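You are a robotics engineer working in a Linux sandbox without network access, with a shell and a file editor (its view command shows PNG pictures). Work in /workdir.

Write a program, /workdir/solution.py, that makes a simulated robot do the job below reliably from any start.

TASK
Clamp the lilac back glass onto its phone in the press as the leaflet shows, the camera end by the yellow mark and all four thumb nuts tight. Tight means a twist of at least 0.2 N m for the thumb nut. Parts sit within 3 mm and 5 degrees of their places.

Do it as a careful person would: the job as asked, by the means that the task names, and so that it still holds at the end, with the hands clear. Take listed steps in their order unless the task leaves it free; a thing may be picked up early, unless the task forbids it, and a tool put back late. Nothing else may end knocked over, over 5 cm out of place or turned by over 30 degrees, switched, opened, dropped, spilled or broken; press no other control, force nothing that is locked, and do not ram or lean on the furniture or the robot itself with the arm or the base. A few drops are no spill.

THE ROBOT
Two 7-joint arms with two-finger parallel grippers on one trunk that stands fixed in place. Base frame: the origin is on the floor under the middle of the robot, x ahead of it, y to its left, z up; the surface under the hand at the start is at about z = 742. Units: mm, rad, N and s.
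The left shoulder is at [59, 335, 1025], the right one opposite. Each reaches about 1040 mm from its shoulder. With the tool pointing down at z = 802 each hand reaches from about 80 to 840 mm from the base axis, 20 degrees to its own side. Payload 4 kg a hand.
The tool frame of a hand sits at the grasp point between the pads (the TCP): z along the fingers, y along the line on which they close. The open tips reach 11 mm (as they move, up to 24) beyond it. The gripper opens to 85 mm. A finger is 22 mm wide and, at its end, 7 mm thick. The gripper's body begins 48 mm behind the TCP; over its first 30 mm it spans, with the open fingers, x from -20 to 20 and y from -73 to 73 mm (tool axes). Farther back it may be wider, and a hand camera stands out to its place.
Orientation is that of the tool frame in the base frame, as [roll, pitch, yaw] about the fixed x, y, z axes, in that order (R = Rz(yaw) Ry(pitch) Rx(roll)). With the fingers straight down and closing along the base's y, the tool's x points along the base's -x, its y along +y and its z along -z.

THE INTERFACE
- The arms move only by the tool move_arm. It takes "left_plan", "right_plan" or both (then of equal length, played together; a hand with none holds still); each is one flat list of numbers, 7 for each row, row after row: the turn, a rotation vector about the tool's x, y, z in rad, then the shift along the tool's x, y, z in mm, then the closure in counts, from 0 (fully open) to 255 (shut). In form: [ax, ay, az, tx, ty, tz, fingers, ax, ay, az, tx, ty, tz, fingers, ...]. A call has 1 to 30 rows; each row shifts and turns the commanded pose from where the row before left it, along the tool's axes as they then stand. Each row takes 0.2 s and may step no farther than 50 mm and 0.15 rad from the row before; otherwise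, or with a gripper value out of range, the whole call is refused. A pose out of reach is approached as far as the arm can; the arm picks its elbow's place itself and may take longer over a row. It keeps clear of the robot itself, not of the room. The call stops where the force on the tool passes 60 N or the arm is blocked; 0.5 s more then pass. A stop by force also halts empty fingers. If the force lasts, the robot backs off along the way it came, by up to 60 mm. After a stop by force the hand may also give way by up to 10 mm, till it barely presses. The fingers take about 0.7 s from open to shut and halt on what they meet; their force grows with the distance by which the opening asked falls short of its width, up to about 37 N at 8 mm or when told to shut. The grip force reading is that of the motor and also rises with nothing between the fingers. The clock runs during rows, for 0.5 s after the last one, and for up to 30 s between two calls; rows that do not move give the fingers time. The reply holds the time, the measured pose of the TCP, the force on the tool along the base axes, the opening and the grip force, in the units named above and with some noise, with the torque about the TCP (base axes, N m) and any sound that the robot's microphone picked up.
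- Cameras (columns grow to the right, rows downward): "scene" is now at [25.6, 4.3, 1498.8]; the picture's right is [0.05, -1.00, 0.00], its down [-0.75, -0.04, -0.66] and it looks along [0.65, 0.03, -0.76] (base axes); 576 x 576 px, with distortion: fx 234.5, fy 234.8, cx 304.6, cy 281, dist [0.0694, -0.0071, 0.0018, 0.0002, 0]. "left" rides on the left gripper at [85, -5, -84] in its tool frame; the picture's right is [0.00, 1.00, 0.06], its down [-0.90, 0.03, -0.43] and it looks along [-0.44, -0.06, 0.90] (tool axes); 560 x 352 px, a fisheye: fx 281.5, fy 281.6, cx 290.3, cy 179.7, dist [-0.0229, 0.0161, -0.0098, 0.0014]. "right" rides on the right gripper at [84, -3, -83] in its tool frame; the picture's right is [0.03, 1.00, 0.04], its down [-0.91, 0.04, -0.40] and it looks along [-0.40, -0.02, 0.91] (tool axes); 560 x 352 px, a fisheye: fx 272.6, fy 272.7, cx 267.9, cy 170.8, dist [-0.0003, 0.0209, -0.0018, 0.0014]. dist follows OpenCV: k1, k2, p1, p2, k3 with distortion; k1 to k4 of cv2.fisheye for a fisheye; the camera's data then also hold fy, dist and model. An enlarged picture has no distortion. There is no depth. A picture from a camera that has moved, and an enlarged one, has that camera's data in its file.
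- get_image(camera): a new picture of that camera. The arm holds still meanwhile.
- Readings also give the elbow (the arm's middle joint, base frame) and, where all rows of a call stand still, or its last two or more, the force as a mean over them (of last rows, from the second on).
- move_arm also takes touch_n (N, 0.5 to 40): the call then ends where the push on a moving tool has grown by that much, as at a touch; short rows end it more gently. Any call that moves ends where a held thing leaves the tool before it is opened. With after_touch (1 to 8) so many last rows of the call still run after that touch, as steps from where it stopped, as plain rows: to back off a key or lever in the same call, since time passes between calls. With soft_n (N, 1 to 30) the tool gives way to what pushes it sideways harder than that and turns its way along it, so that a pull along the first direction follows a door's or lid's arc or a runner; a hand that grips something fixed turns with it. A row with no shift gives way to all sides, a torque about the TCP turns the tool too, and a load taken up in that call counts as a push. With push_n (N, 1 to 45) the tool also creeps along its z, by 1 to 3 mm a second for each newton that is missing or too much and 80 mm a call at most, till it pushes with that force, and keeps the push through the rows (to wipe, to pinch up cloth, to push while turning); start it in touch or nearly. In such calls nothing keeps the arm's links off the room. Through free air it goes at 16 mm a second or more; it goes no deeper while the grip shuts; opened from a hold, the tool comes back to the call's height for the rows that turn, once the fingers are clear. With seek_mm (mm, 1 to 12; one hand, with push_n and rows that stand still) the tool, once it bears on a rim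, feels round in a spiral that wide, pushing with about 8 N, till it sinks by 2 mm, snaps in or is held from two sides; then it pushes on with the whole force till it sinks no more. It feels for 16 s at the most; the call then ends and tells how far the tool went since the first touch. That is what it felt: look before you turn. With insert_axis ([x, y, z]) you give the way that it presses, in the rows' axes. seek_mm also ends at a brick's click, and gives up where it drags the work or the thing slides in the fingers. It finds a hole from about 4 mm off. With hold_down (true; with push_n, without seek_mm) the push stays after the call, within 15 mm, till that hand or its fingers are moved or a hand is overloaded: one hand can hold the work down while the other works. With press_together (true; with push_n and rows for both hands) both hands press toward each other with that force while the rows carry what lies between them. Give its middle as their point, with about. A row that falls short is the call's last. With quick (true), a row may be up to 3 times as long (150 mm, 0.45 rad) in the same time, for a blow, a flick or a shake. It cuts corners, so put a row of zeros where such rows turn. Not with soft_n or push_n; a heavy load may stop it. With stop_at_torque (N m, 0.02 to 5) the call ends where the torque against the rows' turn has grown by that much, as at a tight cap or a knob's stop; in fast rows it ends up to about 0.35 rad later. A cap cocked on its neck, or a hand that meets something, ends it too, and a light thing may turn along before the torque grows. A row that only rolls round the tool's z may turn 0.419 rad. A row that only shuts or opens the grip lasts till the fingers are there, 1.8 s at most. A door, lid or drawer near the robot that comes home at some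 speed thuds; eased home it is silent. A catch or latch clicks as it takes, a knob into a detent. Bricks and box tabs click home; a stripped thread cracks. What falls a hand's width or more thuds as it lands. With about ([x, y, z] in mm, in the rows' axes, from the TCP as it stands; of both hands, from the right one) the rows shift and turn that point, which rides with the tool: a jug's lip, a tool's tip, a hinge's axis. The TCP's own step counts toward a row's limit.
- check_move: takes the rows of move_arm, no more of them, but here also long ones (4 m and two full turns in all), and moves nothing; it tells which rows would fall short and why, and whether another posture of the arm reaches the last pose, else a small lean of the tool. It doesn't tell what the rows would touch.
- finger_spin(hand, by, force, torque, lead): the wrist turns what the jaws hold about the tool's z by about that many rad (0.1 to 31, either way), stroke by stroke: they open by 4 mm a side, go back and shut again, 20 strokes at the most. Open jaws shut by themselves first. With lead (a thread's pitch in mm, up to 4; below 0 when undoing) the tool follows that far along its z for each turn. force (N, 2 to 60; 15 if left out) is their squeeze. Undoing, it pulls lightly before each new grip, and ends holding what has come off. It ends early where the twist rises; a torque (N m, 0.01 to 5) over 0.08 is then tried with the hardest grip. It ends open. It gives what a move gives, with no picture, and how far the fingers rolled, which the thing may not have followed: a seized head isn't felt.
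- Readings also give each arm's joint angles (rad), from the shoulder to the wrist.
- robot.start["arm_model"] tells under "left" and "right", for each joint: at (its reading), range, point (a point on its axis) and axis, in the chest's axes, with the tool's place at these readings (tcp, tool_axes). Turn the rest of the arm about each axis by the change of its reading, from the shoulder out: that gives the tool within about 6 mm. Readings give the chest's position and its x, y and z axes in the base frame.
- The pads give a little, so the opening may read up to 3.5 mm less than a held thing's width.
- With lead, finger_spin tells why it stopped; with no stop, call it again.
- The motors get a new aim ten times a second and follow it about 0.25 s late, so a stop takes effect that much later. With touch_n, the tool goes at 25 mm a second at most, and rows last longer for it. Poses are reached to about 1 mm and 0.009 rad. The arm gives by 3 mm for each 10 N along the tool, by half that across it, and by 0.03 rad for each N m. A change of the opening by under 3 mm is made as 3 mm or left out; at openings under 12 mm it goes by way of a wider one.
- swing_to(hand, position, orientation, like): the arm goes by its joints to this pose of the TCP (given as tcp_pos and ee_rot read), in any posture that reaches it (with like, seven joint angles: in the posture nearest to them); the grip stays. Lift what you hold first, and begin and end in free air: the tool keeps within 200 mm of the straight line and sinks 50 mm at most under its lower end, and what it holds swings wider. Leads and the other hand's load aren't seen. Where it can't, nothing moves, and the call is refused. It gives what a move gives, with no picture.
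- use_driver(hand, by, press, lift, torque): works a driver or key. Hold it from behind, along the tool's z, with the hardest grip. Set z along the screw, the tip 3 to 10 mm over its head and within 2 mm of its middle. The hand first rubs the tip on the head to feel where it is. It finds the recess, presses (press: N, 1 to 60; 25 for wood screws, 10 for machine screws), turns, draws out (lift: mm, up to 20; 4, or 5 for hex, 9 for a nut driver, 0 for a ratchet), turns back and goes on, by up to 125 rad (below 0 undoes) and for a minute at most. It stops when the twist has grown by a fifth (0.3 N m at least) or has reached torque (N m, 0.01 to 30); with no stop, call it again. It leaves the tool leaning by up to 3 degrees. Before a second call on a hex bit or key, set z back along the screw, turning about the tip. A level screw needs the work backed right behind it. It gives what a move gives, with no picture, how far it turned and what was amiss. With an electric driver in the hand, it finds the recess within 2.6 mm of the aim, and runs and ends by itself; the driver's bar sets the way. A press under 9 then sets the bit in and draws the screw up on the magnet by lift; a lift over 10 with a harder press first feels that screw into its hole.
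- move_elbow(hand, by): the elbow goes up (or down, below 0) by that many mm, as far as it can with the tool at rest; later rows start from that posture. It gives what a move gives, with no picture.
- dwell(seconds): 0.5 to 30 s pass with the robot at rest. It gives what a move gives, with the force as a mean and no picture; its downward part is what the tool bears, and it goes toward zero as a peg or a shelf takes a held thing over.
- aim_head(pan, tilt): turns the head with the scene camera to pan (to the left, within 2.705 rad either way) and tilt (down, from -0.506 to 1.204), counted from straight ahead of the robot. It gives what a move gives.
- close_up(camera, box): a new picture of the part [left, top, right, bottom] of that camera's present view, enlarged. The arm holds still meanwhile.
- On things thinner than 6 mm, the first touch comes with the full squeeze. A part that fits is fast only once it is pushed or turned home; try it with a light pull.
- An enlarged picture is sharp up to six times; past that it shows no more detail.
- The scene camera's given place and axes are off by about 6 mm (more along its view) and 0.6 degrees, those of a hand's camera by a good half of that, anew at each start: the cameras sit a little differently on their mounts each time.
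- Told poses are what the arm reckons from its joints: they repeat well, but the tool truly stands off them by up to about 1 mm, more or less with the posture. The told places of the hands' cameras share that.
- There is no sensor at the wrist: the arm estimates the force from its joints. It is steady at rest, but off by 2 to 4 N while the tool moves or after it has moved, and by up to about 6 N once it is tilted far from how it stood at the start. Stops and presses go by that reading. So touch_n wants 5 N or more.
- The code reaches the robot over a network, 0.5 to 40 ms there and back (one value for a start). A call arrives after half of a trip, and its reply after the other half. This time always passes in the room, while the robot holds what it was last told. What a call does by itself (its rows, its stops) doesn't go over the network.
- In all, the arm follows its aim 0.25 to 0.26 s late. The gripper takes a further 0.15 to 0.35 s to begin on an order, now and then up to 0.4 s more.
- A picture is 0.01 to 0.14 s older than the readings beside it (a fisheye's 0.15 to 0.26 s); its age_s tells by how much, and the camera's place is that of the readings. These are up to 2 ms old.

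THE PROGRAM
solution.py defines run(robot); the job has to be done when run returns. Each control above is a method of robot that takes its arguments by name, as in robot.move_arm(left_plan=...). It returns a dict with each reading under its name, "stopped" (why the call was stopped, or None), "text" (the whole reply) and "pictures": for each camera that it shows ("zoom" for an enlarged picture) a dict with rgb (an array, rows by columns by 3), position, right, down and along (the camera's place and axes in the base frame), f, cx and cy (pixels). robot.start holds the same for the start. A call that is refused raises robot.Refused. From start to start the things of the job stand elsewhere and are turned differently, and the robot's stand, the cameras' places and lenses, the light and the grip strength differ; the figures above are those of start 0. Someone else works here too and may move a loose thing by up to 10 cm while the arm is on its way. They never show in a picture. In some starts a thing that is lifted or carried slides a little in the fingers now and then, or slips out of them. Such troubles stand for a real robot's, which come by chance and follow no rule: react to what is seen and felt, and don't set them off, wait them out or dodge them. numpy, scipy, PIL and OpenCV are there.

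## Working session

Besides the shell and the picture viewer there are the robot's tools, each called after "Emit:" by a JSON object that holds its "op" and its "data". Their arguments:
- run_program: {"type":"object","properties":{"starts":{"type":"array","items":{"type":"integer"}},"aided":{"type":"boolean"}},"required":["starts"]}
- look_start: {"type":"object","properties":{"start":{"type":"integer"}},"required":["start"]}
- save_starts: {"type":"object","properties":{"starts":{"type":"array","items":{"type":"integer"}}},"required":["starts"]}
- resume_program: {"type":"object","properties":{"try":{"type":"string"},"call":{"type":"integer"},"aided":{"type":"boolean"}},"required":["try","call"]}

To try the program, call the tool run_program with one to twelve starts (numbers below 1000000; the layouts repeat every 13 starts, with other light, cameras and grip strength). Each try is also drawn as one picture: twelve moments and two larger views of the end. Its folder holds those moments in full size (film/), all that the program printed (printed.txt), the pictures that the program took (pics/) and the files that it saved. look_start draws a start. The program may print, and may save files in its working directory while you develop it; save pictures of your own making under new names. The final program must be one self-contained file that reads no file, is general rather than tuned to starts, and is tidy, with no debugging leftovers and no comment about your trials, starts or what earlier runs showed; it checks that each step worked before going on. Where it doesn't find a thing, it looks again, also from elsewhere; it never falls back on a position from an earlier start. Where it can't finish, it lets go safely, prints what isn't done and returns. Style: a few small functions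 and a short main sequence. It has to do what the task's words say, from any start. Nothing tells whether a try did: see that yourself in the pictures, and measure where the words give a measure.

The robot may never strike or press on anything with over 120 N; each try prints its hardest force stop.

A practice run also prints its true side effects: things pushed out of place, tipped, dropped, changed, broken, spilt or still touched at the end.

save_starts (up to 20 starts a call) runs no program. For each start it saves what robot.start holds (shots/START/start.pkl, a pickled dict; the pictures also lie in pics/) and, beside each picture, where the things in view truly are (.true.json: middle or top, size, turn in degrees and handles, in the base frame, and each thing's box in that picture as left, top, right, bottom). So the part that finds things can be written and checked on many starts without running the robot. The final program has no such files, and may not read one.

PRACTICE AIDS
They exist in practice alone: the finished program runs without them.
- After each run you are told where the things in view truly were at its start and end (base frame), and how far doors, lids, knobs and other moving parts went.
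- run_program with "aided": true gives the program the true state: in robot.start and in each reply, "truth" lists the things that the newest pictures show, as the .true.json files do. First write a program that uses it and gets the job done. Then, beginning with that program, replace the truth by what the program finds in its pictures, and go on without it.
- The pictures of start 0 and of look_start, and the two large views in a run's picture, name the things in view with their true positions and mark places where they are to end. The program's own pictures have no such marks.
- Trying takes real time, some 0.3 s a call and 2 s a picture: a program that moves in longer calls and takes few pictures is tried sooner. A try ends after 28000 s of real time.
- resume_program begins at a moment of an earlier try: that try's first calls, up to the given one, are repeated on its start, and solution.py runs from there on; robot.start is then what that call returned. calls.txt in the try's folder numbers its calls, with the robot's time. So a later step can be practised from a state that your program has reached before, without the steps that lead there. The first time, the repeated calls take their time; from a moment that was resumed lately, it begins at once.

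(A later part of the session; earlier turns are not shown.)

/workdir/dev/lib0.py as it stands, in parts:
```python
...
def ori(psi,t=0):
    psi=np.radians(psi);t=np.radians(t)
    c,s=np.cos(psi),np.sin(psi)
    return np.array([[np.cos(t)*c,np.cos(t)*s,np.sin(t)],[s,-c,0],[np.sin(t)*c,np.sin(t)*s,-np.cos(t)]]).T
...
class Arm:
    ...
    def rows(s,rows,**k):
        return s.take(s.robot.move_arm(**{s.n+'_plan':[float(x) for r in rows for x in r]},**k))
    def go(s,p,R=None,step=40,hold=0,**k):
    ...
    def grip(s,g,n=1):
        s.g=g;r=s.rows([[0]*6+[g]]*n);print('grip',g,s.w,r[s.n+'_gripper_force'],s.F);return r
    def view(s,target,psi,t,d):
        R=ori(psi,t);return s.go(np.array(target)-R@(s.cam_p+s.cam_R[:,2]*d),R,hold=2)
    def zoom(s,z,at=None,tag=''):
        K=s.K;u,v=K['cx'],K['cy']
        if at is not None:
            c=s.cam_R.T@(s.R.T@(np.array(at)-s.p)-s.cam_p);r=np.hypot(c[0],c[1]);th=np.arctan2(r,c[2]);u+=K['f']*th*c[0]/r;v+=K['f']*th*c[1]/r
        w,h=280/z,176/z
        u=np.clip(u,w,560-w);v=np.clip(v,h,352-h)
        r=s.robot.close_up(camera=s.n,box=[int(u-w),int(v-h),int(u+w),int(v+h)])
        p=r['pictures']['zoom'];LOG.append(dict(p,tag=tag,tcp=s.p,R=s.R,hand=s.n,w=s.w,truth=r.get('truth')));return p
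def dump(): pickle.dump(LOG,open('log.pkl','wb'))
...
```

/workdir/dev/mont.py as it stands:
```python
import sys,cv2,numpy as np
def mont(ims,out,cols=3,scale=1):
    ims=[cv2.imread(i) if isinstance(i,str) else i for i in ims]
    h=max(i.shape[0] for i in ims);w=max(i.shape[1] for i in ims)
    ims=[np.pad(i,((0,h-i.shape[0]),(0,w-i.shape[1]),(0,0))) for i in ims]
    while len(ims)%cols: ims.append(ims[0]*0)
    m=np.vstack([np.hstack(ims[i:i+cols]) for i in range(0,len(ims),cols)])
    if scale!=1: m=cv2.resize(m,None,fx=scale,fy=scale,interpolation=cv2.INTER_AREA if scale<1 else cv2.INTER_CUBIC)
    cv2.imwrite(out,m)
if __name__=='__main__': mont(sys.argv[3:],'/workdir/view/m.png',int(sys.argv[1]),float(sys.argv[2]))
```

```bash
cd /workdir; head -42 runs/005_start0/printed.txt; python3 dev/mont.py 3 1 runs/005_start0/pics/*zoom.png
```

```text
left go [549.  157.2 840.1] err [-0.15  0.98 -0.64] [-0.16  0.03  0.06] F [-1.4 -3.8 -2.5] w 85.3 t 6.7 
left go [567.1 277.3 838. ] err [ 0.2  -0.73  0.56] [ 0.1  -0.1   0.06] F [-0.6 -1.9 -2.6] w 85.3 t 8.4 
left go [560. 200. 850.] err [-0.8  0.7  0.4] [ 0.    0.21 -0.01] F [-1.4  0.4 -0.4] w 85.3 t 12.2 
grip 0 85.3 0.0 [-2.4 -0.5 -0.3]
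left go [560. 200. 772.] err [ 0.4 -1.  -0.3] [ 0.11  0.21 -0.13] F [-1.4 -0.1 -1.6] w 85.3 t 14.2 
left go [560. 200. 745.] err [ 0.7  0.4 10.7] [ 0.11 -0.26 -0.07] F [0.  1.2 1.3] w 85.3 t 17.3 stopped in row 13 (left hand): the force on the tool changed by as much as was asked; the commanded pose now lies on the row's line, as far along as the tool got
touch 0 [560.8 200.6 755.7] [0.2 1.3 1.2]
  deeper [560.8 200.6 755.5] [-0.3  1.6  2.8]
  deeper [561.3 200.9 755.2] [-0.7  1.4  4.7]
  still [561.3 200.9 755.2] [-0.7  1.3  4.5]
left go [560. 200. 790.] err [-0.3 -0.5 -0.9] [-0.12  0.38  0.27] F [-1.4 -0.7 -1.9] w 85.3 t 22.1 
grip 80 58.5 0.3 [-0.8 -0.5 -0.6]
left go [560. 200. 772.] err [0.4 0.1 0.1] [-0.11  0.38 -0.18] F [-1.6 -0.7 -0.6] w 58.5 t 24.5 
left go [560. 200. 745.] err [-0.1  0.1 17. ] [-0.11 -0.09 -0.18] F [-0.4 -0.4 -1.2] w 58.5 t 27.3 stopped in row 11 (left hand): the force on the tool changed by as much as was asked; the commanded pose now lies on the row's line, as far along as the tool got
touch 80 [560.  200.1 762. ] [-0.3 -0.5 -1.6]
  deeper [560.1 200.1 762. ] [-0.7 -0.3  0.4]
  deeper [560.1 200.1 761.9] [-1.1 -0.4  2.3]
  still [560.1 200.1 761.9] [-1.1 -0.3  2.3]
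left go [560. 200. 790.] err [-0.4 -0.2 -1.8] [-0.11 -0.21  0.28] F [-0.6  1.2 -0.8] w 58.5 t 32.1 
grip 200 18.4 0.0 [-0.1 -0.7 -0.3]
left go [560. 200. 772.] err [-0.1  0.1 -0.4] [-0.4  -0.03 -0.18] F [ 0.6 -1.  -2.4] w 18.4 t 34.6 
left go [560. 200. 745.] err [ 0.4 -0.2 22.2] [-0.4  -0.03 -0.18] F [-1.4 -1.   1.7] w 18.4 t 36.1 stopped in row 5 (left hand): the force on the tool changed by as much as was asked; the commanded pose now lies on the row's line, as far along as the tool got
touch 200 [560.4 199.8 767.2] [-1.4 -1.1  1.6]
  deeper [560.4 199.8 767.1] [-1.8 -1.1  4.1]
  deeper [560.5 199.8 767.1] [-2.3 -0.9  6. ]
  still [560.5 199.8 767.1] [-2.4 -1.   6. ]
left go [560. 200. 790.] err [-0.2  0.  -2.4] [0.23 0.02 0.39] F [-1.6 -0.7  0.4] w 18.4 t 40.9 
left go [740. 100. 860.] err [ 0.1 -0.1 -0.3] [ 0.    0.38 -0.18] F [-2.1 -1.8 -2.4] w 18.4 t 43.6 
left go [742. 100. 830.] err [-0.2 -0.1  0.1] [-0.   -0.21 -0.18] F [-2.7 -0.9  0.4] w 18.4 t 44.7 
[0.391, 1.295, 0.525, 0.295, -0.501, 1.588, 1.33] 730.1381226444967
left go [746. 100. 830.] err [-0.1 -0.2 -0.1] [ 0.   -0.21  0.33] F [-2.1 -1.9 -0.5] w 18.4 t 45.8 
[0.37, 1.328, 0.524, 0.209, -0.506, 1.63, 1.3] 733.9715837409846
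left go [750. 100. 830.] err [-0.8  1.  -0.3] [ 0.11  0.02 -0.18] F [-3.1 -0.9 -0.1] w 18.4 t 47.1 
[0.328, 1.396, 0.546, 0.026, -0.543, 1.724, 1.26] 737.993973525727
left go [760. 100. 830.] err [-10.8   0.9   0. ] [ 0.11  0.02 -0.18] F [-2.9 -1.  -0.1] w 18.4 t 47.8 
[0.328, 1.396, 0.546, 0.026, -0.543, 1.724, 1.26] 738.0722515130457
left go [780. 100. 830.] err [-29.6   1.   -0.2] [-0.   -0.21 -0.18] F [-4.  -1.8 -1.3] w 18.4 t 49.0 
[0.33, 1.393, 0.565, 0.037, -0.56, 1.714, 1.264] 737.7777457888941
['t: 49.0', 'left hand out of reach, approached as far as the arm can: row 1 (row 1: joint 4 at its end (1 is at the shoulder); short by 29.0 mm and 0.0 rad)', "left joints allow a turn about the tool's z of: [1.745, -4.363]", 'head pan, tilt: [0.052, 0.857]']
left go [600. 200. 860.] err [-0.6 -0.4 -0.7] [-0.29 -0.09 -0.18] F [-0.5 -0.6  0.8] w 18.4 t 51.4 
[-0.091, 0.843, -0.618, 1.347, 0.497, 1.105, 2.485] None ['t: 53.0', "left joints allow a turn about the tool's z of: [0.873, -6.283]", 'head pan, tilt: [0.052, 0.857]']
[-0.297, 1.459, -1.826, 1.342, 1.515, 1.838, 3.058] None ['t: 55.2', 'left hand out of reach, approached as far as the arm can: row 4 (row 4: joint 7 at its end (1 is at the shoulder); short by 0.0 mm and 0.14 rad)', "left joints allow a turn about the tool's z of: [0.0, -6.283]", 'head pan, tilt: [0.052, 0.857]']
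```

View /workdir/view/m.png

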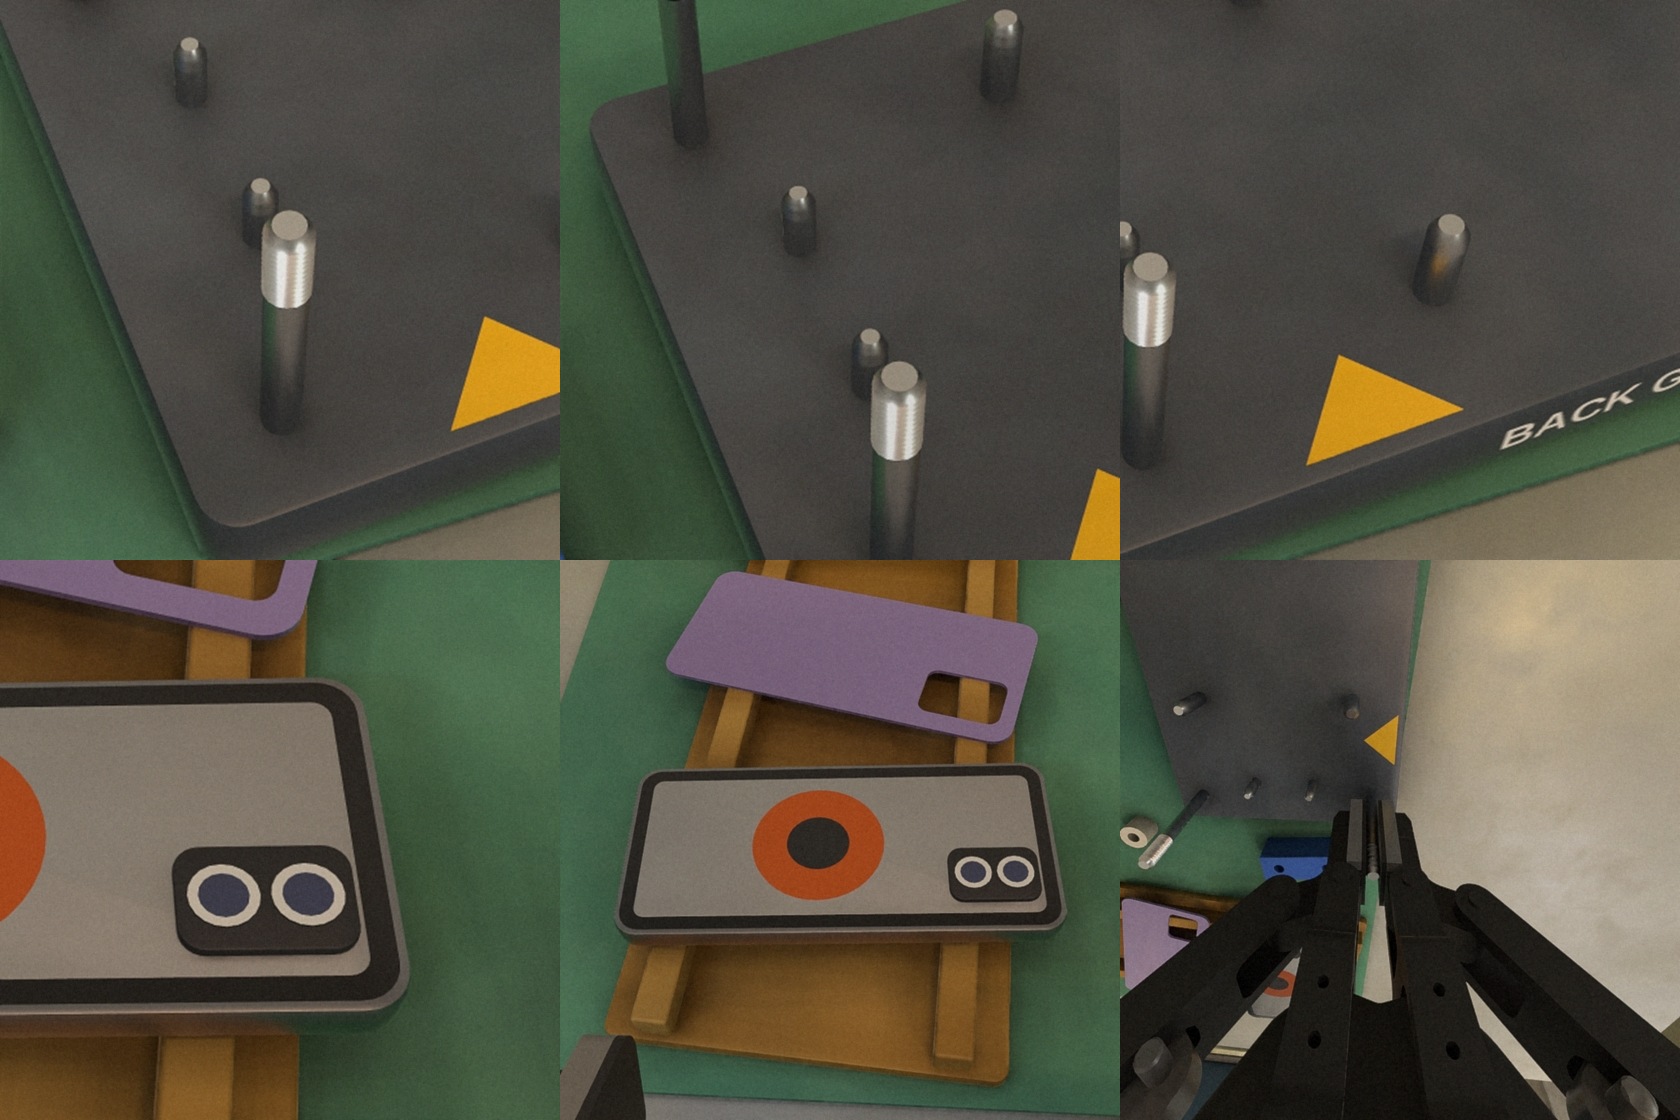

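```bash
cd /workdir; cat > dev/geo1.py <<'E'
import pickle,numpy as np,cv2
from scipy.optimize import least_squares
from scipy.spatial.transform import Rotation as Rot
from mont import mont
A=pickle.load(open('../runs/004_start0/log.pkl','rb'));B=pickle.load(open('../runs/005_start0/log.pkl','rb'))
V=A[:6]+B[:3]+B[5:6]
def proj(v,P,d):
    R=np.array([v['right'],v['down'],v['along']]).T;p=v['position']+R@d[:3];R=R@Rot.from_rotvec(d[3:6]/100).as_matrix()
    c=(P-p)@R;return c[...,:2]/c[...,2:]*v['f']+[v['cx'],v['cy']]
names='sx sy sz px py pz ex ey ez t1x t1y t2x t2y t3x t3y tz'.split()
g0=np.array([81,41,60,38,32,30,72,12,26,50,40,39,53,61,53,12.])
def pts(g):
    o=[]
    for k in range(3):
        for i in(1,-1):
            for j in(1,-1):o.append([g[3*k]*i,g[3*k+1]*j,g[3*k+2]])
    for k in range(3):o.append([g[9+2*k],g[10+2*k],g[15]])
    return np.array(o)
def world(x):
    return pts(x[10:])@Rot.from_euler('z',x[9],degrees=True).as_matrix().T+x[6:9]
x=np.r_[np.zeros(6),658,58,744.5,93,g0]
s=1680/1484
# coarse clicks: (view, point, u, v)
C=[(1,0,620*s-560,322*s),(1,1,613*s-560,189*s),(1,2,878*s-560,318*s),(1,3,874*s-560,179*s),(1,4,704*s-560,299*s),(1,5,700*s-560,205*s),(1,6,813*s-560,297*s),(1,7,811*s-560,201*s),(1,8,646*s-560,274*s),(1,9,644*s-560,234*s),(1,10,851*s-560,269*s),(1,11,850*s-560,228*s),
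(6,0,289,225),(6,8,261,185),(6,9,190,44),(6,12,485,317),(6,14,451,431),(7,5,1005-560,19),(8,4,1451-1120,223),(8,12,1339-1120,354),(8,13,1463-1120,409),(8,14,1306-1120,465),(0,6,299*s,188*s),(0,7,194*s,191*s),(0,2,320*s,136*s),(0,10,267*s,144*s),(0,12,304*s,300*s),(3,12,192*s,677*s-560),(3,4,198*s,708*s-560),(3,5,298*s,706*s-560),(3,0,161*s,642*s-560)]
def solve(x,C):
    def res(y):
        W=world(y);return np.r_[np.concatenate([(proj(V[v],W[i],y)-[a,b])*430/V[v]['f'] for v,i,a,b in C]),y[:3]/30,y[3:6]/3,(y[8]-744.5)*10,(y[12]-60.3)*1]
    r=least_squares(res,x,loss='soft_l1',f_scale=.5);return r.x,r.fun
x,f=solve(x,C);print(np.std(f))
for it in range(2):
  C=[];tiles=[]
  for vi,v in enumerate(V):
    W=world(x);U=proj(v,W,x);g=v['rgb'].astype(np.float32).mean(2)
    for i in range(15):
        u=U[i];sc=v['f']/((W[i]-v['position'])@v['along'])
        M=np.array([[sc/8,0,u[0]-40*sc/8],[0,sc/8,u[1]-40*sc/8]]);t=cv2.warpAffine(v['rgb'],M,(80,80),flags=cv2.WARP_INVERSE_MAP|cv2.INTER_CUBIC)[...,::-1].copy();t=cv2.convertScaleAbs(t,alpha=1.4);t[40,40]=(0,0,255);tiles.append(t)
        if u.min()<10 or u.max()>550:continue
        if i>=12:
            q=cv2.cornerSubPix(g,np.float32([[u]]),(4,4),(-1,-1),(3,30,.01))[0,0];C.append((vi,i,*q))
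        else:
            rad=[2,1.5,1.25][i//4];a=np.linspace(0,2*np.pi,24,endpoint=False);c=np.c_[np.cos(a),np.sin(a),0*a]
            I=proj(v,W[i]+c*(rad-.4),x);O=proj(v,W[i]+c*(rad+.4),x)
            from scipy.ndimage import map_coordinates as mc
            D=np.stack(np.meshgrid(*[np.linspace(-1.2,1.2,49)*sc]*2),-1).reshape(-1,1,2)
            S=(mc(g,(I+D)[...,::-1].T,order=1)-mc(g,(O+D)[...,::-1].T,order=1));S=np.tanh(np.abs(S)/20).mean(0)
            if S.max()>.6:C.append((vi,i,*(u+D[S.argmax(),0])))
  x,f=solve(x,C);print(len(C),np.std(f),np.median(abs(f)))
print(x[:10].round(2),dict(zip(names,x[10:].round(2).tolist())))
r=f[:2*len(C)].reshape(-1,2)
for vi in range(len(V)):print(vi,np.median(r[[c[0]==vi for c in C]],0).round(2))
mont(tiles,'../view/m.png',15);np.save('x0.npy',x)
E
cd dev; python3 geo1.py
```

```text
5.360713536604296
97 1.0000331227472028 0.33175701374938693
98 0.9182520146647111 0.24518520030929752
[ 2.900e-01 -1.720e+00 -3.180e+00  2.300e-01  1.000e-02  9.000e-01
  6.587e+02  5.796e+01  7.445e+02  9.293e+01] {'sx': 80.72, 'sy': 42.37, 'sz': 60.73, 'px': 30.18, 'py': 33.05, 'pz': 32.91, 'ex': 72.3, 'ey': 14.13, 'ez': 28.71, 't1x': 48.3, 't1y': 38.13, 't2x': 35.98, 't2y': 52.64, 't3x': 60.63, 't3y': 52.57, 'tz': 16.69}
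0 [-0.3   0.32]
1 [-0.05 -0.11]
2 [-0.56 -0.03]
3 [-0.03  0.19]
4 [ 0.27 -0.16]
5 [1.16 0.16]
6 [-0.   -0.11]
7 [0.01 0.05]
8 [-0.11  0.03]
9 [-0.06  0.04]
```

View /workdir/view/m.png

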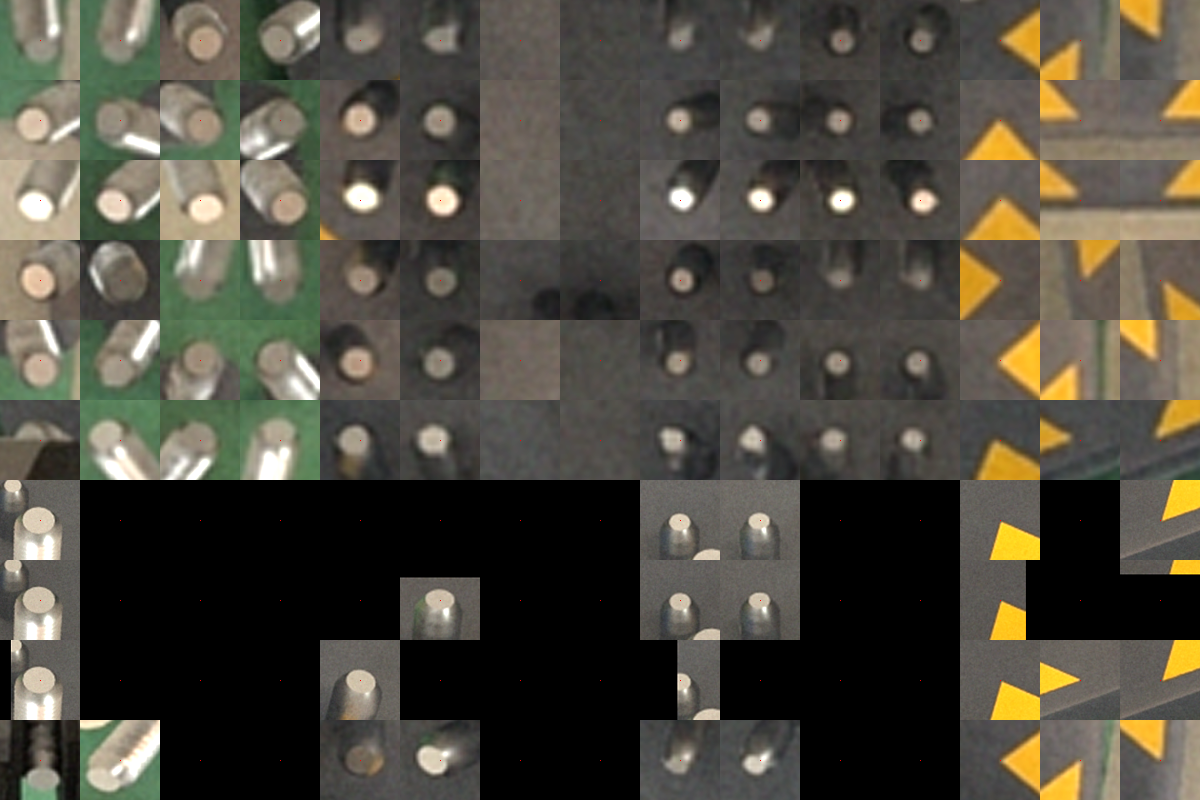

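```bash
cd /workdir/dev; sed -i "s/t3y tz'/t3y tz p2'/; s/61,53,12.\])/61,53,16.,-45])/; s/    return np.array(o)/    o=np.array(o);o[6:8,0]=g[16];return o/" geo1.py; cat >> geo1.py <<'E'
def rect(v,c,yaw,z,hx,hy,s,d):
    X,Y=np.meshgrid(np.arange(-hx*s,hx*s+1)/s,np.arange(hy*s,-hy*s-1,-1)/s);a=np.radians(yaw)
    P=np.stack([c[0]+X*np.cos(a)-Y*np.sin(a),c[1]+X*np.sin(a)+Y*np.cos(a),X*0+z],-1);U=proj(v,P,d).astype(np.float32)
    im=cv2.convertScaleAbs(cv2.remap(v['rgb'],U[...,0],U[...,1],cv2.INTER_CUBIC)[...,::-1],alpha=1.4)
    for gx in range(-hx//10*10+10,hx,10):
        for gy in range(-hy//10*10+10,hy,10): cv2.drawMarker(im,(int((gx+hx)*s),int((hy-gy)*s)),(255,255,0),0,5 if gx or gy else 15)
    return im
ims=[rect(A[6],[666,295],-87,744.5+14+8.5,70,36,6,x),rect(A[7],[754,295],-105,744.5+15,70,36,6,x),rect(A[8],[852,288],-85,744.5+19,70,36,6,x),rect(A[4],x[6:8],x[9],760.5,105,60,4,x),rect(A[10],[825,-114],-79,754.5,105,60,4,x*0),rect(A[11],[670,-195],-41,758.5,70,40,6,x*0)]
mont(ims,'../view/m.png',2)
E
python3 geo1.py
```

```text
0.5679316346071435
107 0.9552233986940557 0.2655014254080954
109 0.8058847572546028 0.24697937795614835
[-1.6000e-01 -1.7800e+00 -3.7800e+00  2.1000e-01  1.7000e-01  8.6000e-01
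  6.5868e+02  5.7990e+01  7.4450e+02  9.2970e+01] {'sx': 80.91, 'sy': 42.45, 'sz': 61.16, 'px': 30.18, 'py': 33.02, 'pz': 32.57, 'ex': 72.39, 'ey': 14.16, 'ez': 28.79, 't1x': 48.3, 't1y': 38.08, 't2x': 35.96, 't2y': 52.61, 't3x': 60.69, 't3y': 52.56, 'tz': 16.64, 'p2': -45.49}
0 [-0.33  0.19]
1 [-0.03 -0.12]
2 [-0.59  0.02]
3 [0.03 0.07]
4 [ 0.31 -0.24]
5 [1.11 0.18]
6 [-0.09 -0.03]
7 [-0.02  0.02]
8 [-0.17  0.02]
9 [0.36 0.04]
```

View /workdir/view/m.png

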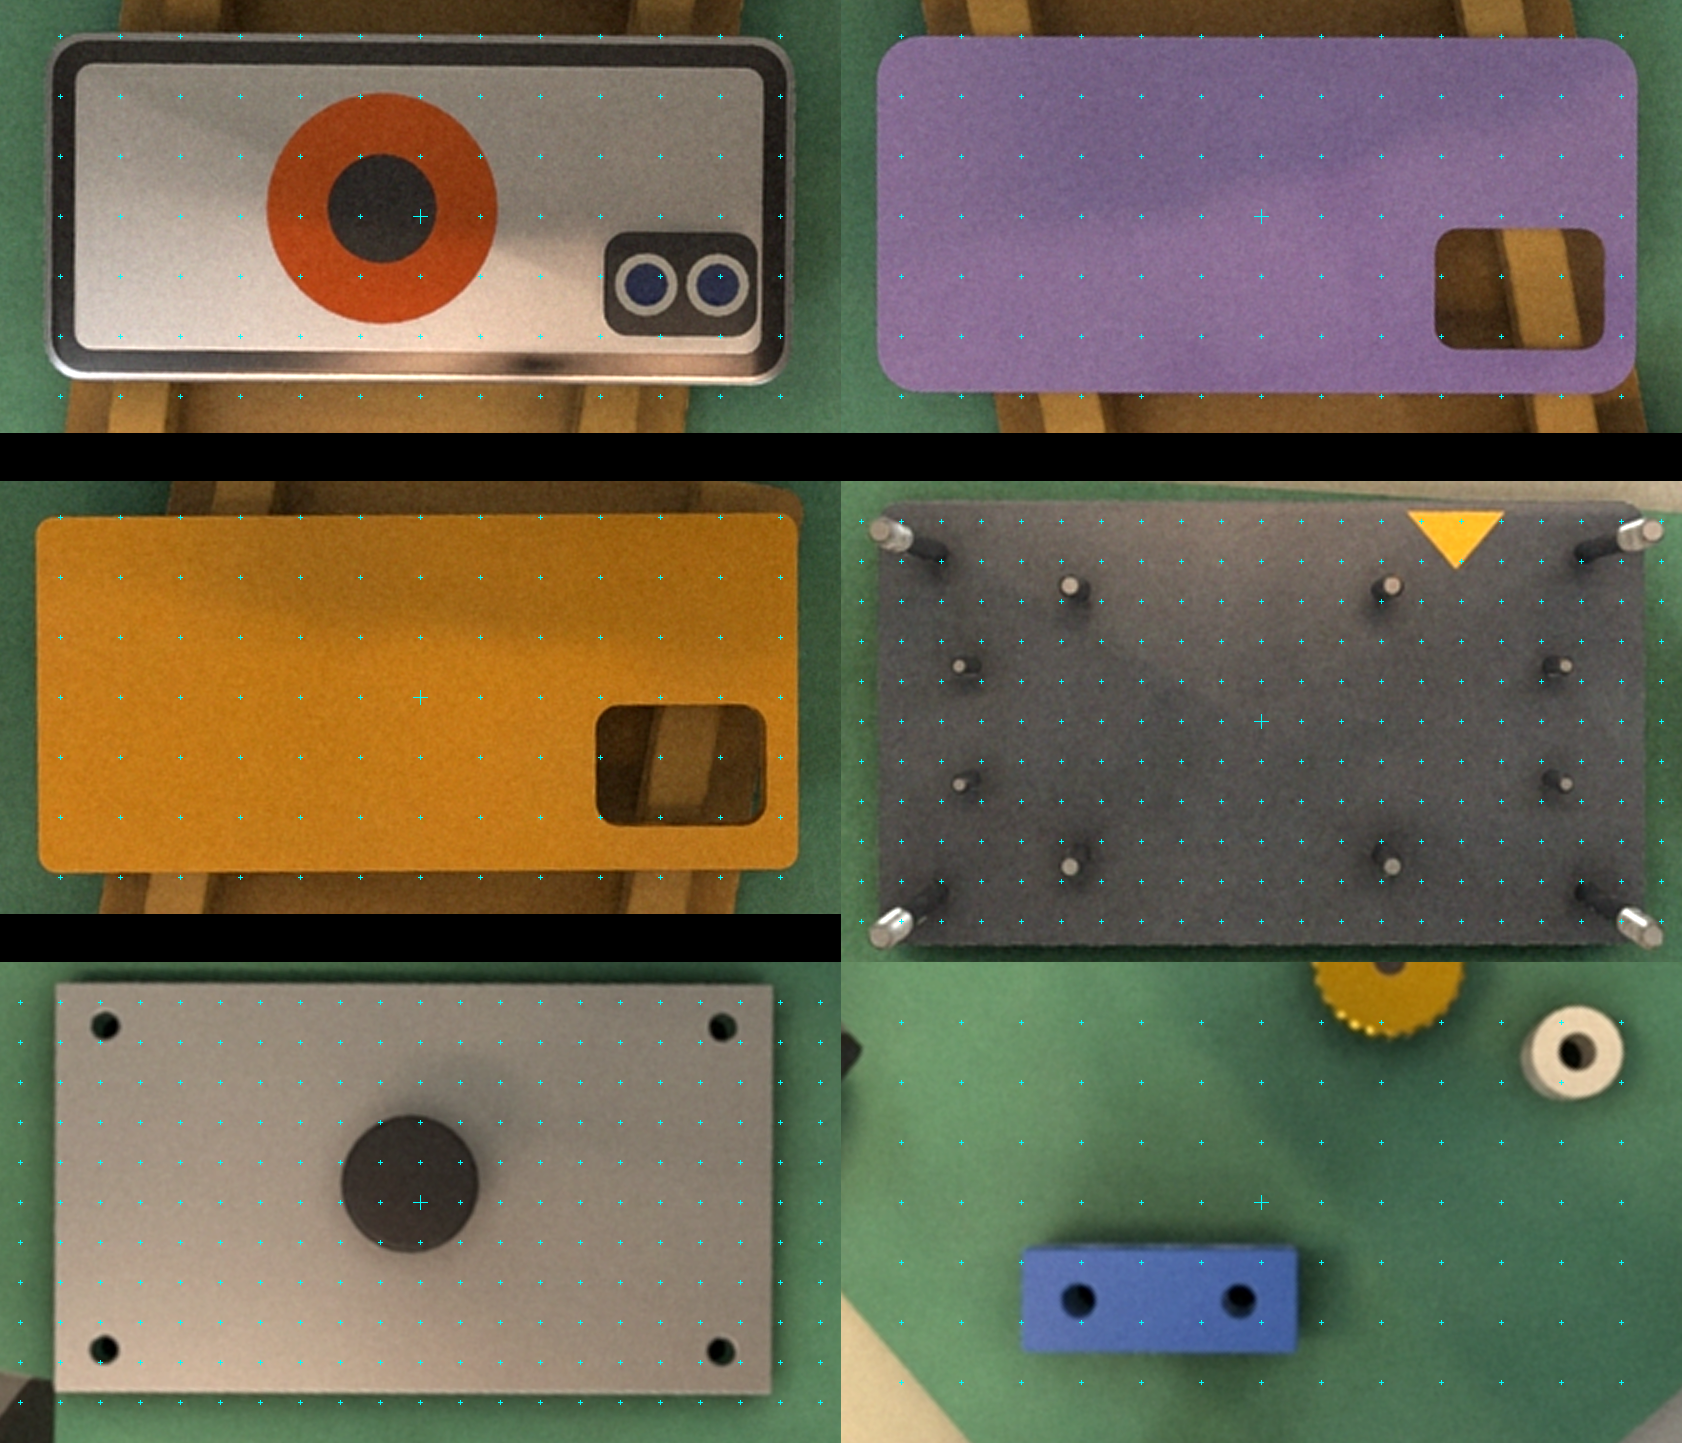

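```bash
cd /workdir; cat > dev/e3.py <<'E'
def run(robot):
    L=Arm(robot,'left');Rr=Arm(robot,'right')
    b=np.array([658.3,58,744.5]);a=np.radians(93)
    W=lambda x,y,z:np.array([b[0]+x*np.cos(a)-y*np.sin(a),b[1]+x*np.sin(a)+y*np.cos(a),b[2]+z])
    Rr.go([450,-400,1000],ori(90))
    L.go(W(30,0,100),ori(-87));L.go(W(30,0,40),ori(-87))
    for i in range(4):L.go(W(30,0,36),ori(-87))
    L.grip(255);L.zoom(1.3)
    L.go([520,30,b[2]+36],ori(-90),step=8);L.grip(0);L.go([520,30,860])
    for i in range(4):L.go([520,30,860],ori(-90))
    for d in(.3,.3,.3,-.3,-.3,-.3,-.3):
        L.rows([[0,0,0,d,d,d,0]]);print(d,L.p,L.r['left_ee_rot'])
    b=np.array([520,0,770])
    for H,sg in((L,1),(Rr,-1)):
        for psi,t,d in((-90,0,200),(-90,0,330),(-90,25,250),(-170,0,220),(0,0,200),(0,25,330),(0,45,220),(90,0,200),(90,25,280)):
            H.view(b,psi*sg,t,d);H.zoom(1.8*d/250,b,'cal')
            if d==330:H.zoom(1,b,'cal');H.zoom(4,b+[0,60,0],'cal')
        H.go([520,0,860],ori(90));H.grip(200);H.go([520,0,795]);H.go([520,0,770],step=1,touch_n=5)
        H.rows([[0,0,0,0,0,1,200]]+[[0]*6+[200]]*2);print('  deeper',H.p,H.F)
        H.go([520,0,900]);H.g=0;H.go([450,400*sg,1000],ori(0))
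    dump()
E
cat dev/lib0.py dev/e3.py > solution.py
```

```text
(no output)
```

Emit:
{"op": "run_program", "data": {"starts": [0], "aided": true}}

```text
start 0: the program ran to its end; ended at 139 s after 87 calls; force stops 0; side effects: none; picture: runs/006_start0/film.png
truly, at the start (base frame, mm): press base middle [658.0, 58.0, 774.0], turned -87.0 degrees; plain silicone pad middle [849.0, 109.0, 747.0], turned -103.0 degrees; freshly glued phone middle [666.0, 295.0, 763.0], turned 93.0 degrees; lilac back glass middle [754.0, 295.0, 759.0], turned 75.0 degrees; windowed silicone pad middle [852.0, 288.0, 761.0], turned 95.0 degrees; pressure plate middle [825.0, -114.0, 766.0], turned -79.0 degrees; end stop middle [646.0, 187.0, 752.0], turned -83.0 degrees; end stop middle [642.0, -199.0, 752.0], turned -131.0 degrees; nylon spacer middle [699.0, -105.0, 749.0], turned -90.0 degrees; nylon spacer middle [737.0, -137.0, 749.0], turned -109.0 degrees; nylon spacer middle [727.0, -215.0, 749.0], turned -104.0 degrees; nylon spacer middle [748.0, 180.0, 749.0], turned -91.0 degrees; thumb nut middle [604.0, -123.0, 751.0], turned -88.0 degrees; thumb nut middle [712.0, -181.0, 751.0], turned -116.0 degrees; thumb nut middle [612.0, -235.0, 751.0], turned -99.0 degrees; thumb nut middle [650.0, -76.0, 751.0], turned -123.0 degrees
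truly, at the end (base frame, mm): press base middle [628.0, 56.0, 774.0], turned -77.0 degrees; plain silicone pad middle [849.0, 109.0, 747.0], turned -103.0 degrees; freshly glued phone middle [666.0, 295.0, 763.0], turned 93.0 degrees; lilac back glass middle [754.0, 295.0, 759.0], turned 75.0 degrees; windowed silicone pad middle [852.0, 288.0, 761.0], turned 95.0 degrees; pressure plate middle [825.0, -114.0, 766.0], turned -79.0 degrees; end stop middle [646.0, 187.0, 752.0], turned -83.0 degrees; end stop middle [642.0, -199.0, 752.0], turned -131.0 degrees; nylon spacer middle [699.0, -105.0, 749.0], turned -90.0 degrees; nylon spacer middle [737.0, -137.0, 749.0], turned -109.0 degrees; nylon spacer middle [727.0, -215.0, 749.0], turned -104.0 degrees; nylon spacer middle [748.0, 180.0, 749.0], turned -91.0 degrees; thumb nut middle [604.0, -123.0, 751.0], turned -88.0 degrees; thumb nut middle [712.0, -181.0, 751.0], turned -116.0 degrees; thumb nut middle [612.0, -235.0, 751.0], turned -99.0 degrees; thumb nut middle [650.0, -76.0, 751.0], turned -123.0 degrees
[-0.1 -2.5 -1.5] w 85.3 t 41.6 
left go [447.2 -17.1 858.6] err [ 0.64  0.13 -0.05] [ 0.35 -0.32  0.23] F [-2.6 -1.8 -2.2] w 85.3 t 45.0 
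left go [536.1   2.4 866.2] err [-4.97 -1.74 -0.53] [-0.52 -2.41 13.89] F [-0.9  0.  -1.1] w 85.3 t 53.3 
left go [540.3 -37.1 938.1] err [ 0.16 -0.25 -0.22] [-0.02 -0.08 -0.31] F [-2.  -3.6 -0.3] w 85.3 t 63.7 
left go [520.   0. 860.] err [-0.7  0.4  0. ] [ 0.11  0.32 -0.05] F [-1.6 -2.7 -1.9] w 85.3 t 65.4 
grip 200 18.4 0.1 [-2.4 -1.7 -1.9]
left go [520.   0. 795.] err [-0.7 -0.1 -0.1] [ 0.    0.   -0.11] F [-2.5 -1.1 -1.7] w 18.4 t 68.0 
left go [520.   0. 770.] err [-0.1  0.5 -0.1] [-0.   -0.    0.11] F [ 0.2 -1.9 -1.4] w 18.4 t 73.5 
  deeper [5.199e+02 3.000e-01 7.689e+02] [-0.6 -1.5 -1. ]
left go [520.   0. 900.] err [-0.5  0.4  1.4] [-0.11 -0.11 -0.  ] F [-2.3 -1.  -0.4] w 18.4 t 76.1 
left go [ 450.  400. 1000.] err [ 0.3 -1.2 -0.4] [ 0.21 -0.17  0.  ] F [-0.2 -1.3 -0.5] w 85.3 t 79.8 
right go [528.7  -3.  869.7] err [-0.02 -0.07 -1.24] [0.11 0.02 0.13] F [-0.4  0.3  0.7] w 85.3 t 82.9 
right go [531.5  49.7 988.5] err [0.14 0.58 0.28] [-0.17 -0.09  0.07] F [1.5 0.6 1. ] w 85.3 t 84.6 
right go [529.8 -45.8 909.1] err [-0.27 -0.18  0.41] [ 0.04  0.29 -0.14] F [ 1.6 -0.1  1.1] w 85.3 t 86.4 
right go [516.6   9.9 888. ] err [ 0.22  0.01 -0.41] [ 0.07 -0.13 -0.12] F [-0.8 -0.9  2.1] w 85.3 t 89.5 
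right go [517.   -8.7 869.7] err [ 0.63 -0.28 -0.04] [-0.38  0.23  0.12] F [0.2 0.1 1.1] w 85.3 t 94.8 
right go [472.7 -11.5 989.1] err [-1.21 -0.14  0.24] [ 0.19 -0.21  0.09] F [-1.   1.1  3.2] w 85.3 t 96.5 
right go [440.1  -9.1 857. ] err [-0.45 -0.36 -0.74] [ 0.15 -0.09 -0.03] F [0.1 0.1 3.2] w 85.3 t 101.2 
right go [511.3   3.  869.7] err [-1.58  0.07  0.06] [-1.00e-02 -1.47e+00 -1.01e+01] F [-1.3 -0.9 -1.1] w 85.3 t 109.4 
right go [509.6  46.4 939.1] err [-0.6  -0.07 -0.08] [-0.32 -0.08  0.37] F [-1.3  0.3 -0.2] w 85.3 t 119.8 
right go [520.   0. 860.] err [ 0.7 -0.1 -0.7] [ 0.4  -0.09 -0.1 ] F [ 1.1 -1.2  2.8] w 85.3 t 125.1 
grip 200 18.7 0.1 [1.5 0.  1. ]
right go [520.   0. 795.] err [ 0.4  0.1 -0.4] [-0.06  0.    0.  ] F [0.7 0.2 1.7] w 18.7 t 127.5 
right go [520.   0. 770.] err [ 0.2 -0.3  0. ] [ 0.06 -0.   -0.  ] F [-0.7 -1.5  3. ] w 18.7 t 133.1 
  deeper [ 5.202e+02 -6.000e-01  7.688e+02] [-0.6 -2.5  2.4]
right go [520.   0. 900.] err [-0.1  1.5  0.4] [0. 0. 0.] F [ 0.4 -0.4  1.3] w 18.7 t 135.6 
right go [ 450. -400. 1000.] err [ 0.7 -0.1 -0.2] [-0.09  0.23  0.11] F [0.7 0.  0.9] w 85.3 t 139.3
```

```bash
cd /workdir; head -24 runs/006_start0/printed.txt; grep deeper runs/006_start0/printed.txt; python3 dev/mont.py 7 .4 runs/006_start0/pics/*zoom.png
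```

```text
right go [ 450. -400. 1000.] err [ 0.1 -0.7  0.4] [0.23 0.02 0.13] F [ 0.3 -0.8  0.5] w 85.3 t 5.0 
left go [656.7  88.  844.5] err [-0.43  0.04  0.5 ] [0.17 0.04 0.31] F [ 0.1 -1.   0.3] w 85.3 t 7.9 
left go [656.7  88.  784.5] err [ 0.17  0.84 -0.7 ] [-0.17 -0.04 -0.38] F [-0.9 -1.3 -0.6] w 85.3 t 8.8 
left go [656.7  88.  780.5] err [ 0.07 -0.06  0.2 ] [-0.23  0.02  0.08] F [-2.4 -0.3  0.2] w 85.3 t 9.5 
left go [656.7  88.  780.5] err [ 0.07 -0.06  0.3 ] [0.28 0.05 0.08] F [-0.6 -0.8 -0.3] w 85.3 t 10.2 
left go [656.7  88.  780.5] err [-0.03 -0.16  0.1 ] [-0.17  0.02  0.14] F [-0.2 -2.5 -0.4] w 85.3 t 10.9 
left go [656.7  88.  780.5] err [-0.33 -0.06 -0.9 ] [ 0.17  0.04 -0.32] F [ 0.7 -1.3  0. ] w 85.3 t 11.6 
grip 255 71.1 36.9 [-1.9 -1.8 -0.7]
left go [520.   30.  780.5] err [76.4 31.   4.3] [ 0.   -0.02  1.71] F [ 1.  -1.  -1.3] w 0.0 t 16.2 stopped in row 9 (left hand): the held thing left the tool; the commanded pose is now the measured one
grip 0 85.3 0.1 [ 0.9 -0.5 -2. ]
left go [520.  30. 860.] err [-0.6  0.9  0.1] [ 0.01 -0.18 -0.  ] F [ 0.2 -0.4 -1.1] w 85.3 t 19.1 
left go [520.  30. 860.] err [ 1.2  0.  -0.2] [-0.   -0.09 -0.01] F [-1.5 -0.6 -0.5] w 85.3 t 19.8 
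left go [520.  30. 860.] err [-0.3 -0.6 -0.1] [-0.   -0.09 -0.01] F [-1.4 -1.3 -0.7] w 85.3 t 20.5 
left go [520.  30. 860.] err [-0.2 -0.5  0. ] [-0.   -0.09 -0.01] F [-1.6 -1.3 -0.8] w 85.3 t 21.2 
left go [520.  30. 860.] err [0.  0.2 0. ] [-0.11  0.38 -0.01] F [-1.6 -1.8 -1. ] w 85.3 t 21.9 
0.3 [519.9  30.1 860. ] [3.135, 0.0, -1.571]
0.3 [519.7  28.9 858.9] [3.135, 0.0, -1.571]
0.3 [518.9  29.2 858.9] [3.135, 0.0, -1.571]
-0.3 [518.9  29.3 859. ] [3.135, 0.0, -1.571]
-0.3 [519.8  30.2 860. ] [3.135, 0.0, -1.571]
-0.3 [519.8  30.1 860.2] [3.135, 0.0, -1.571]
-0.3 [519.8  30.1 860.1] [3.135, 0.0, -1.571]
left go [503.9  -2.4 866.2] err [ 0.37  0.54 -0.13] [-0.   -0.09 -0.01] F [-0.3 -0.7  0.4] w 85.3 t 27.9 
left go [497.  -59.2 983. ] err [-0.09  0.23  0.73] [-0.   -0.09 -0.01] F [-1.1 -1.4  0.2] w 85.3 t 29.6 
  deeper [5.199e+02 3.000e-01 7.689e+02] [-0.6 -1.5 -1. ]
  deeper [ 5.202e+02 -6.000e-01  7.688e+02] [-0.6 -2.5  2.4]
```

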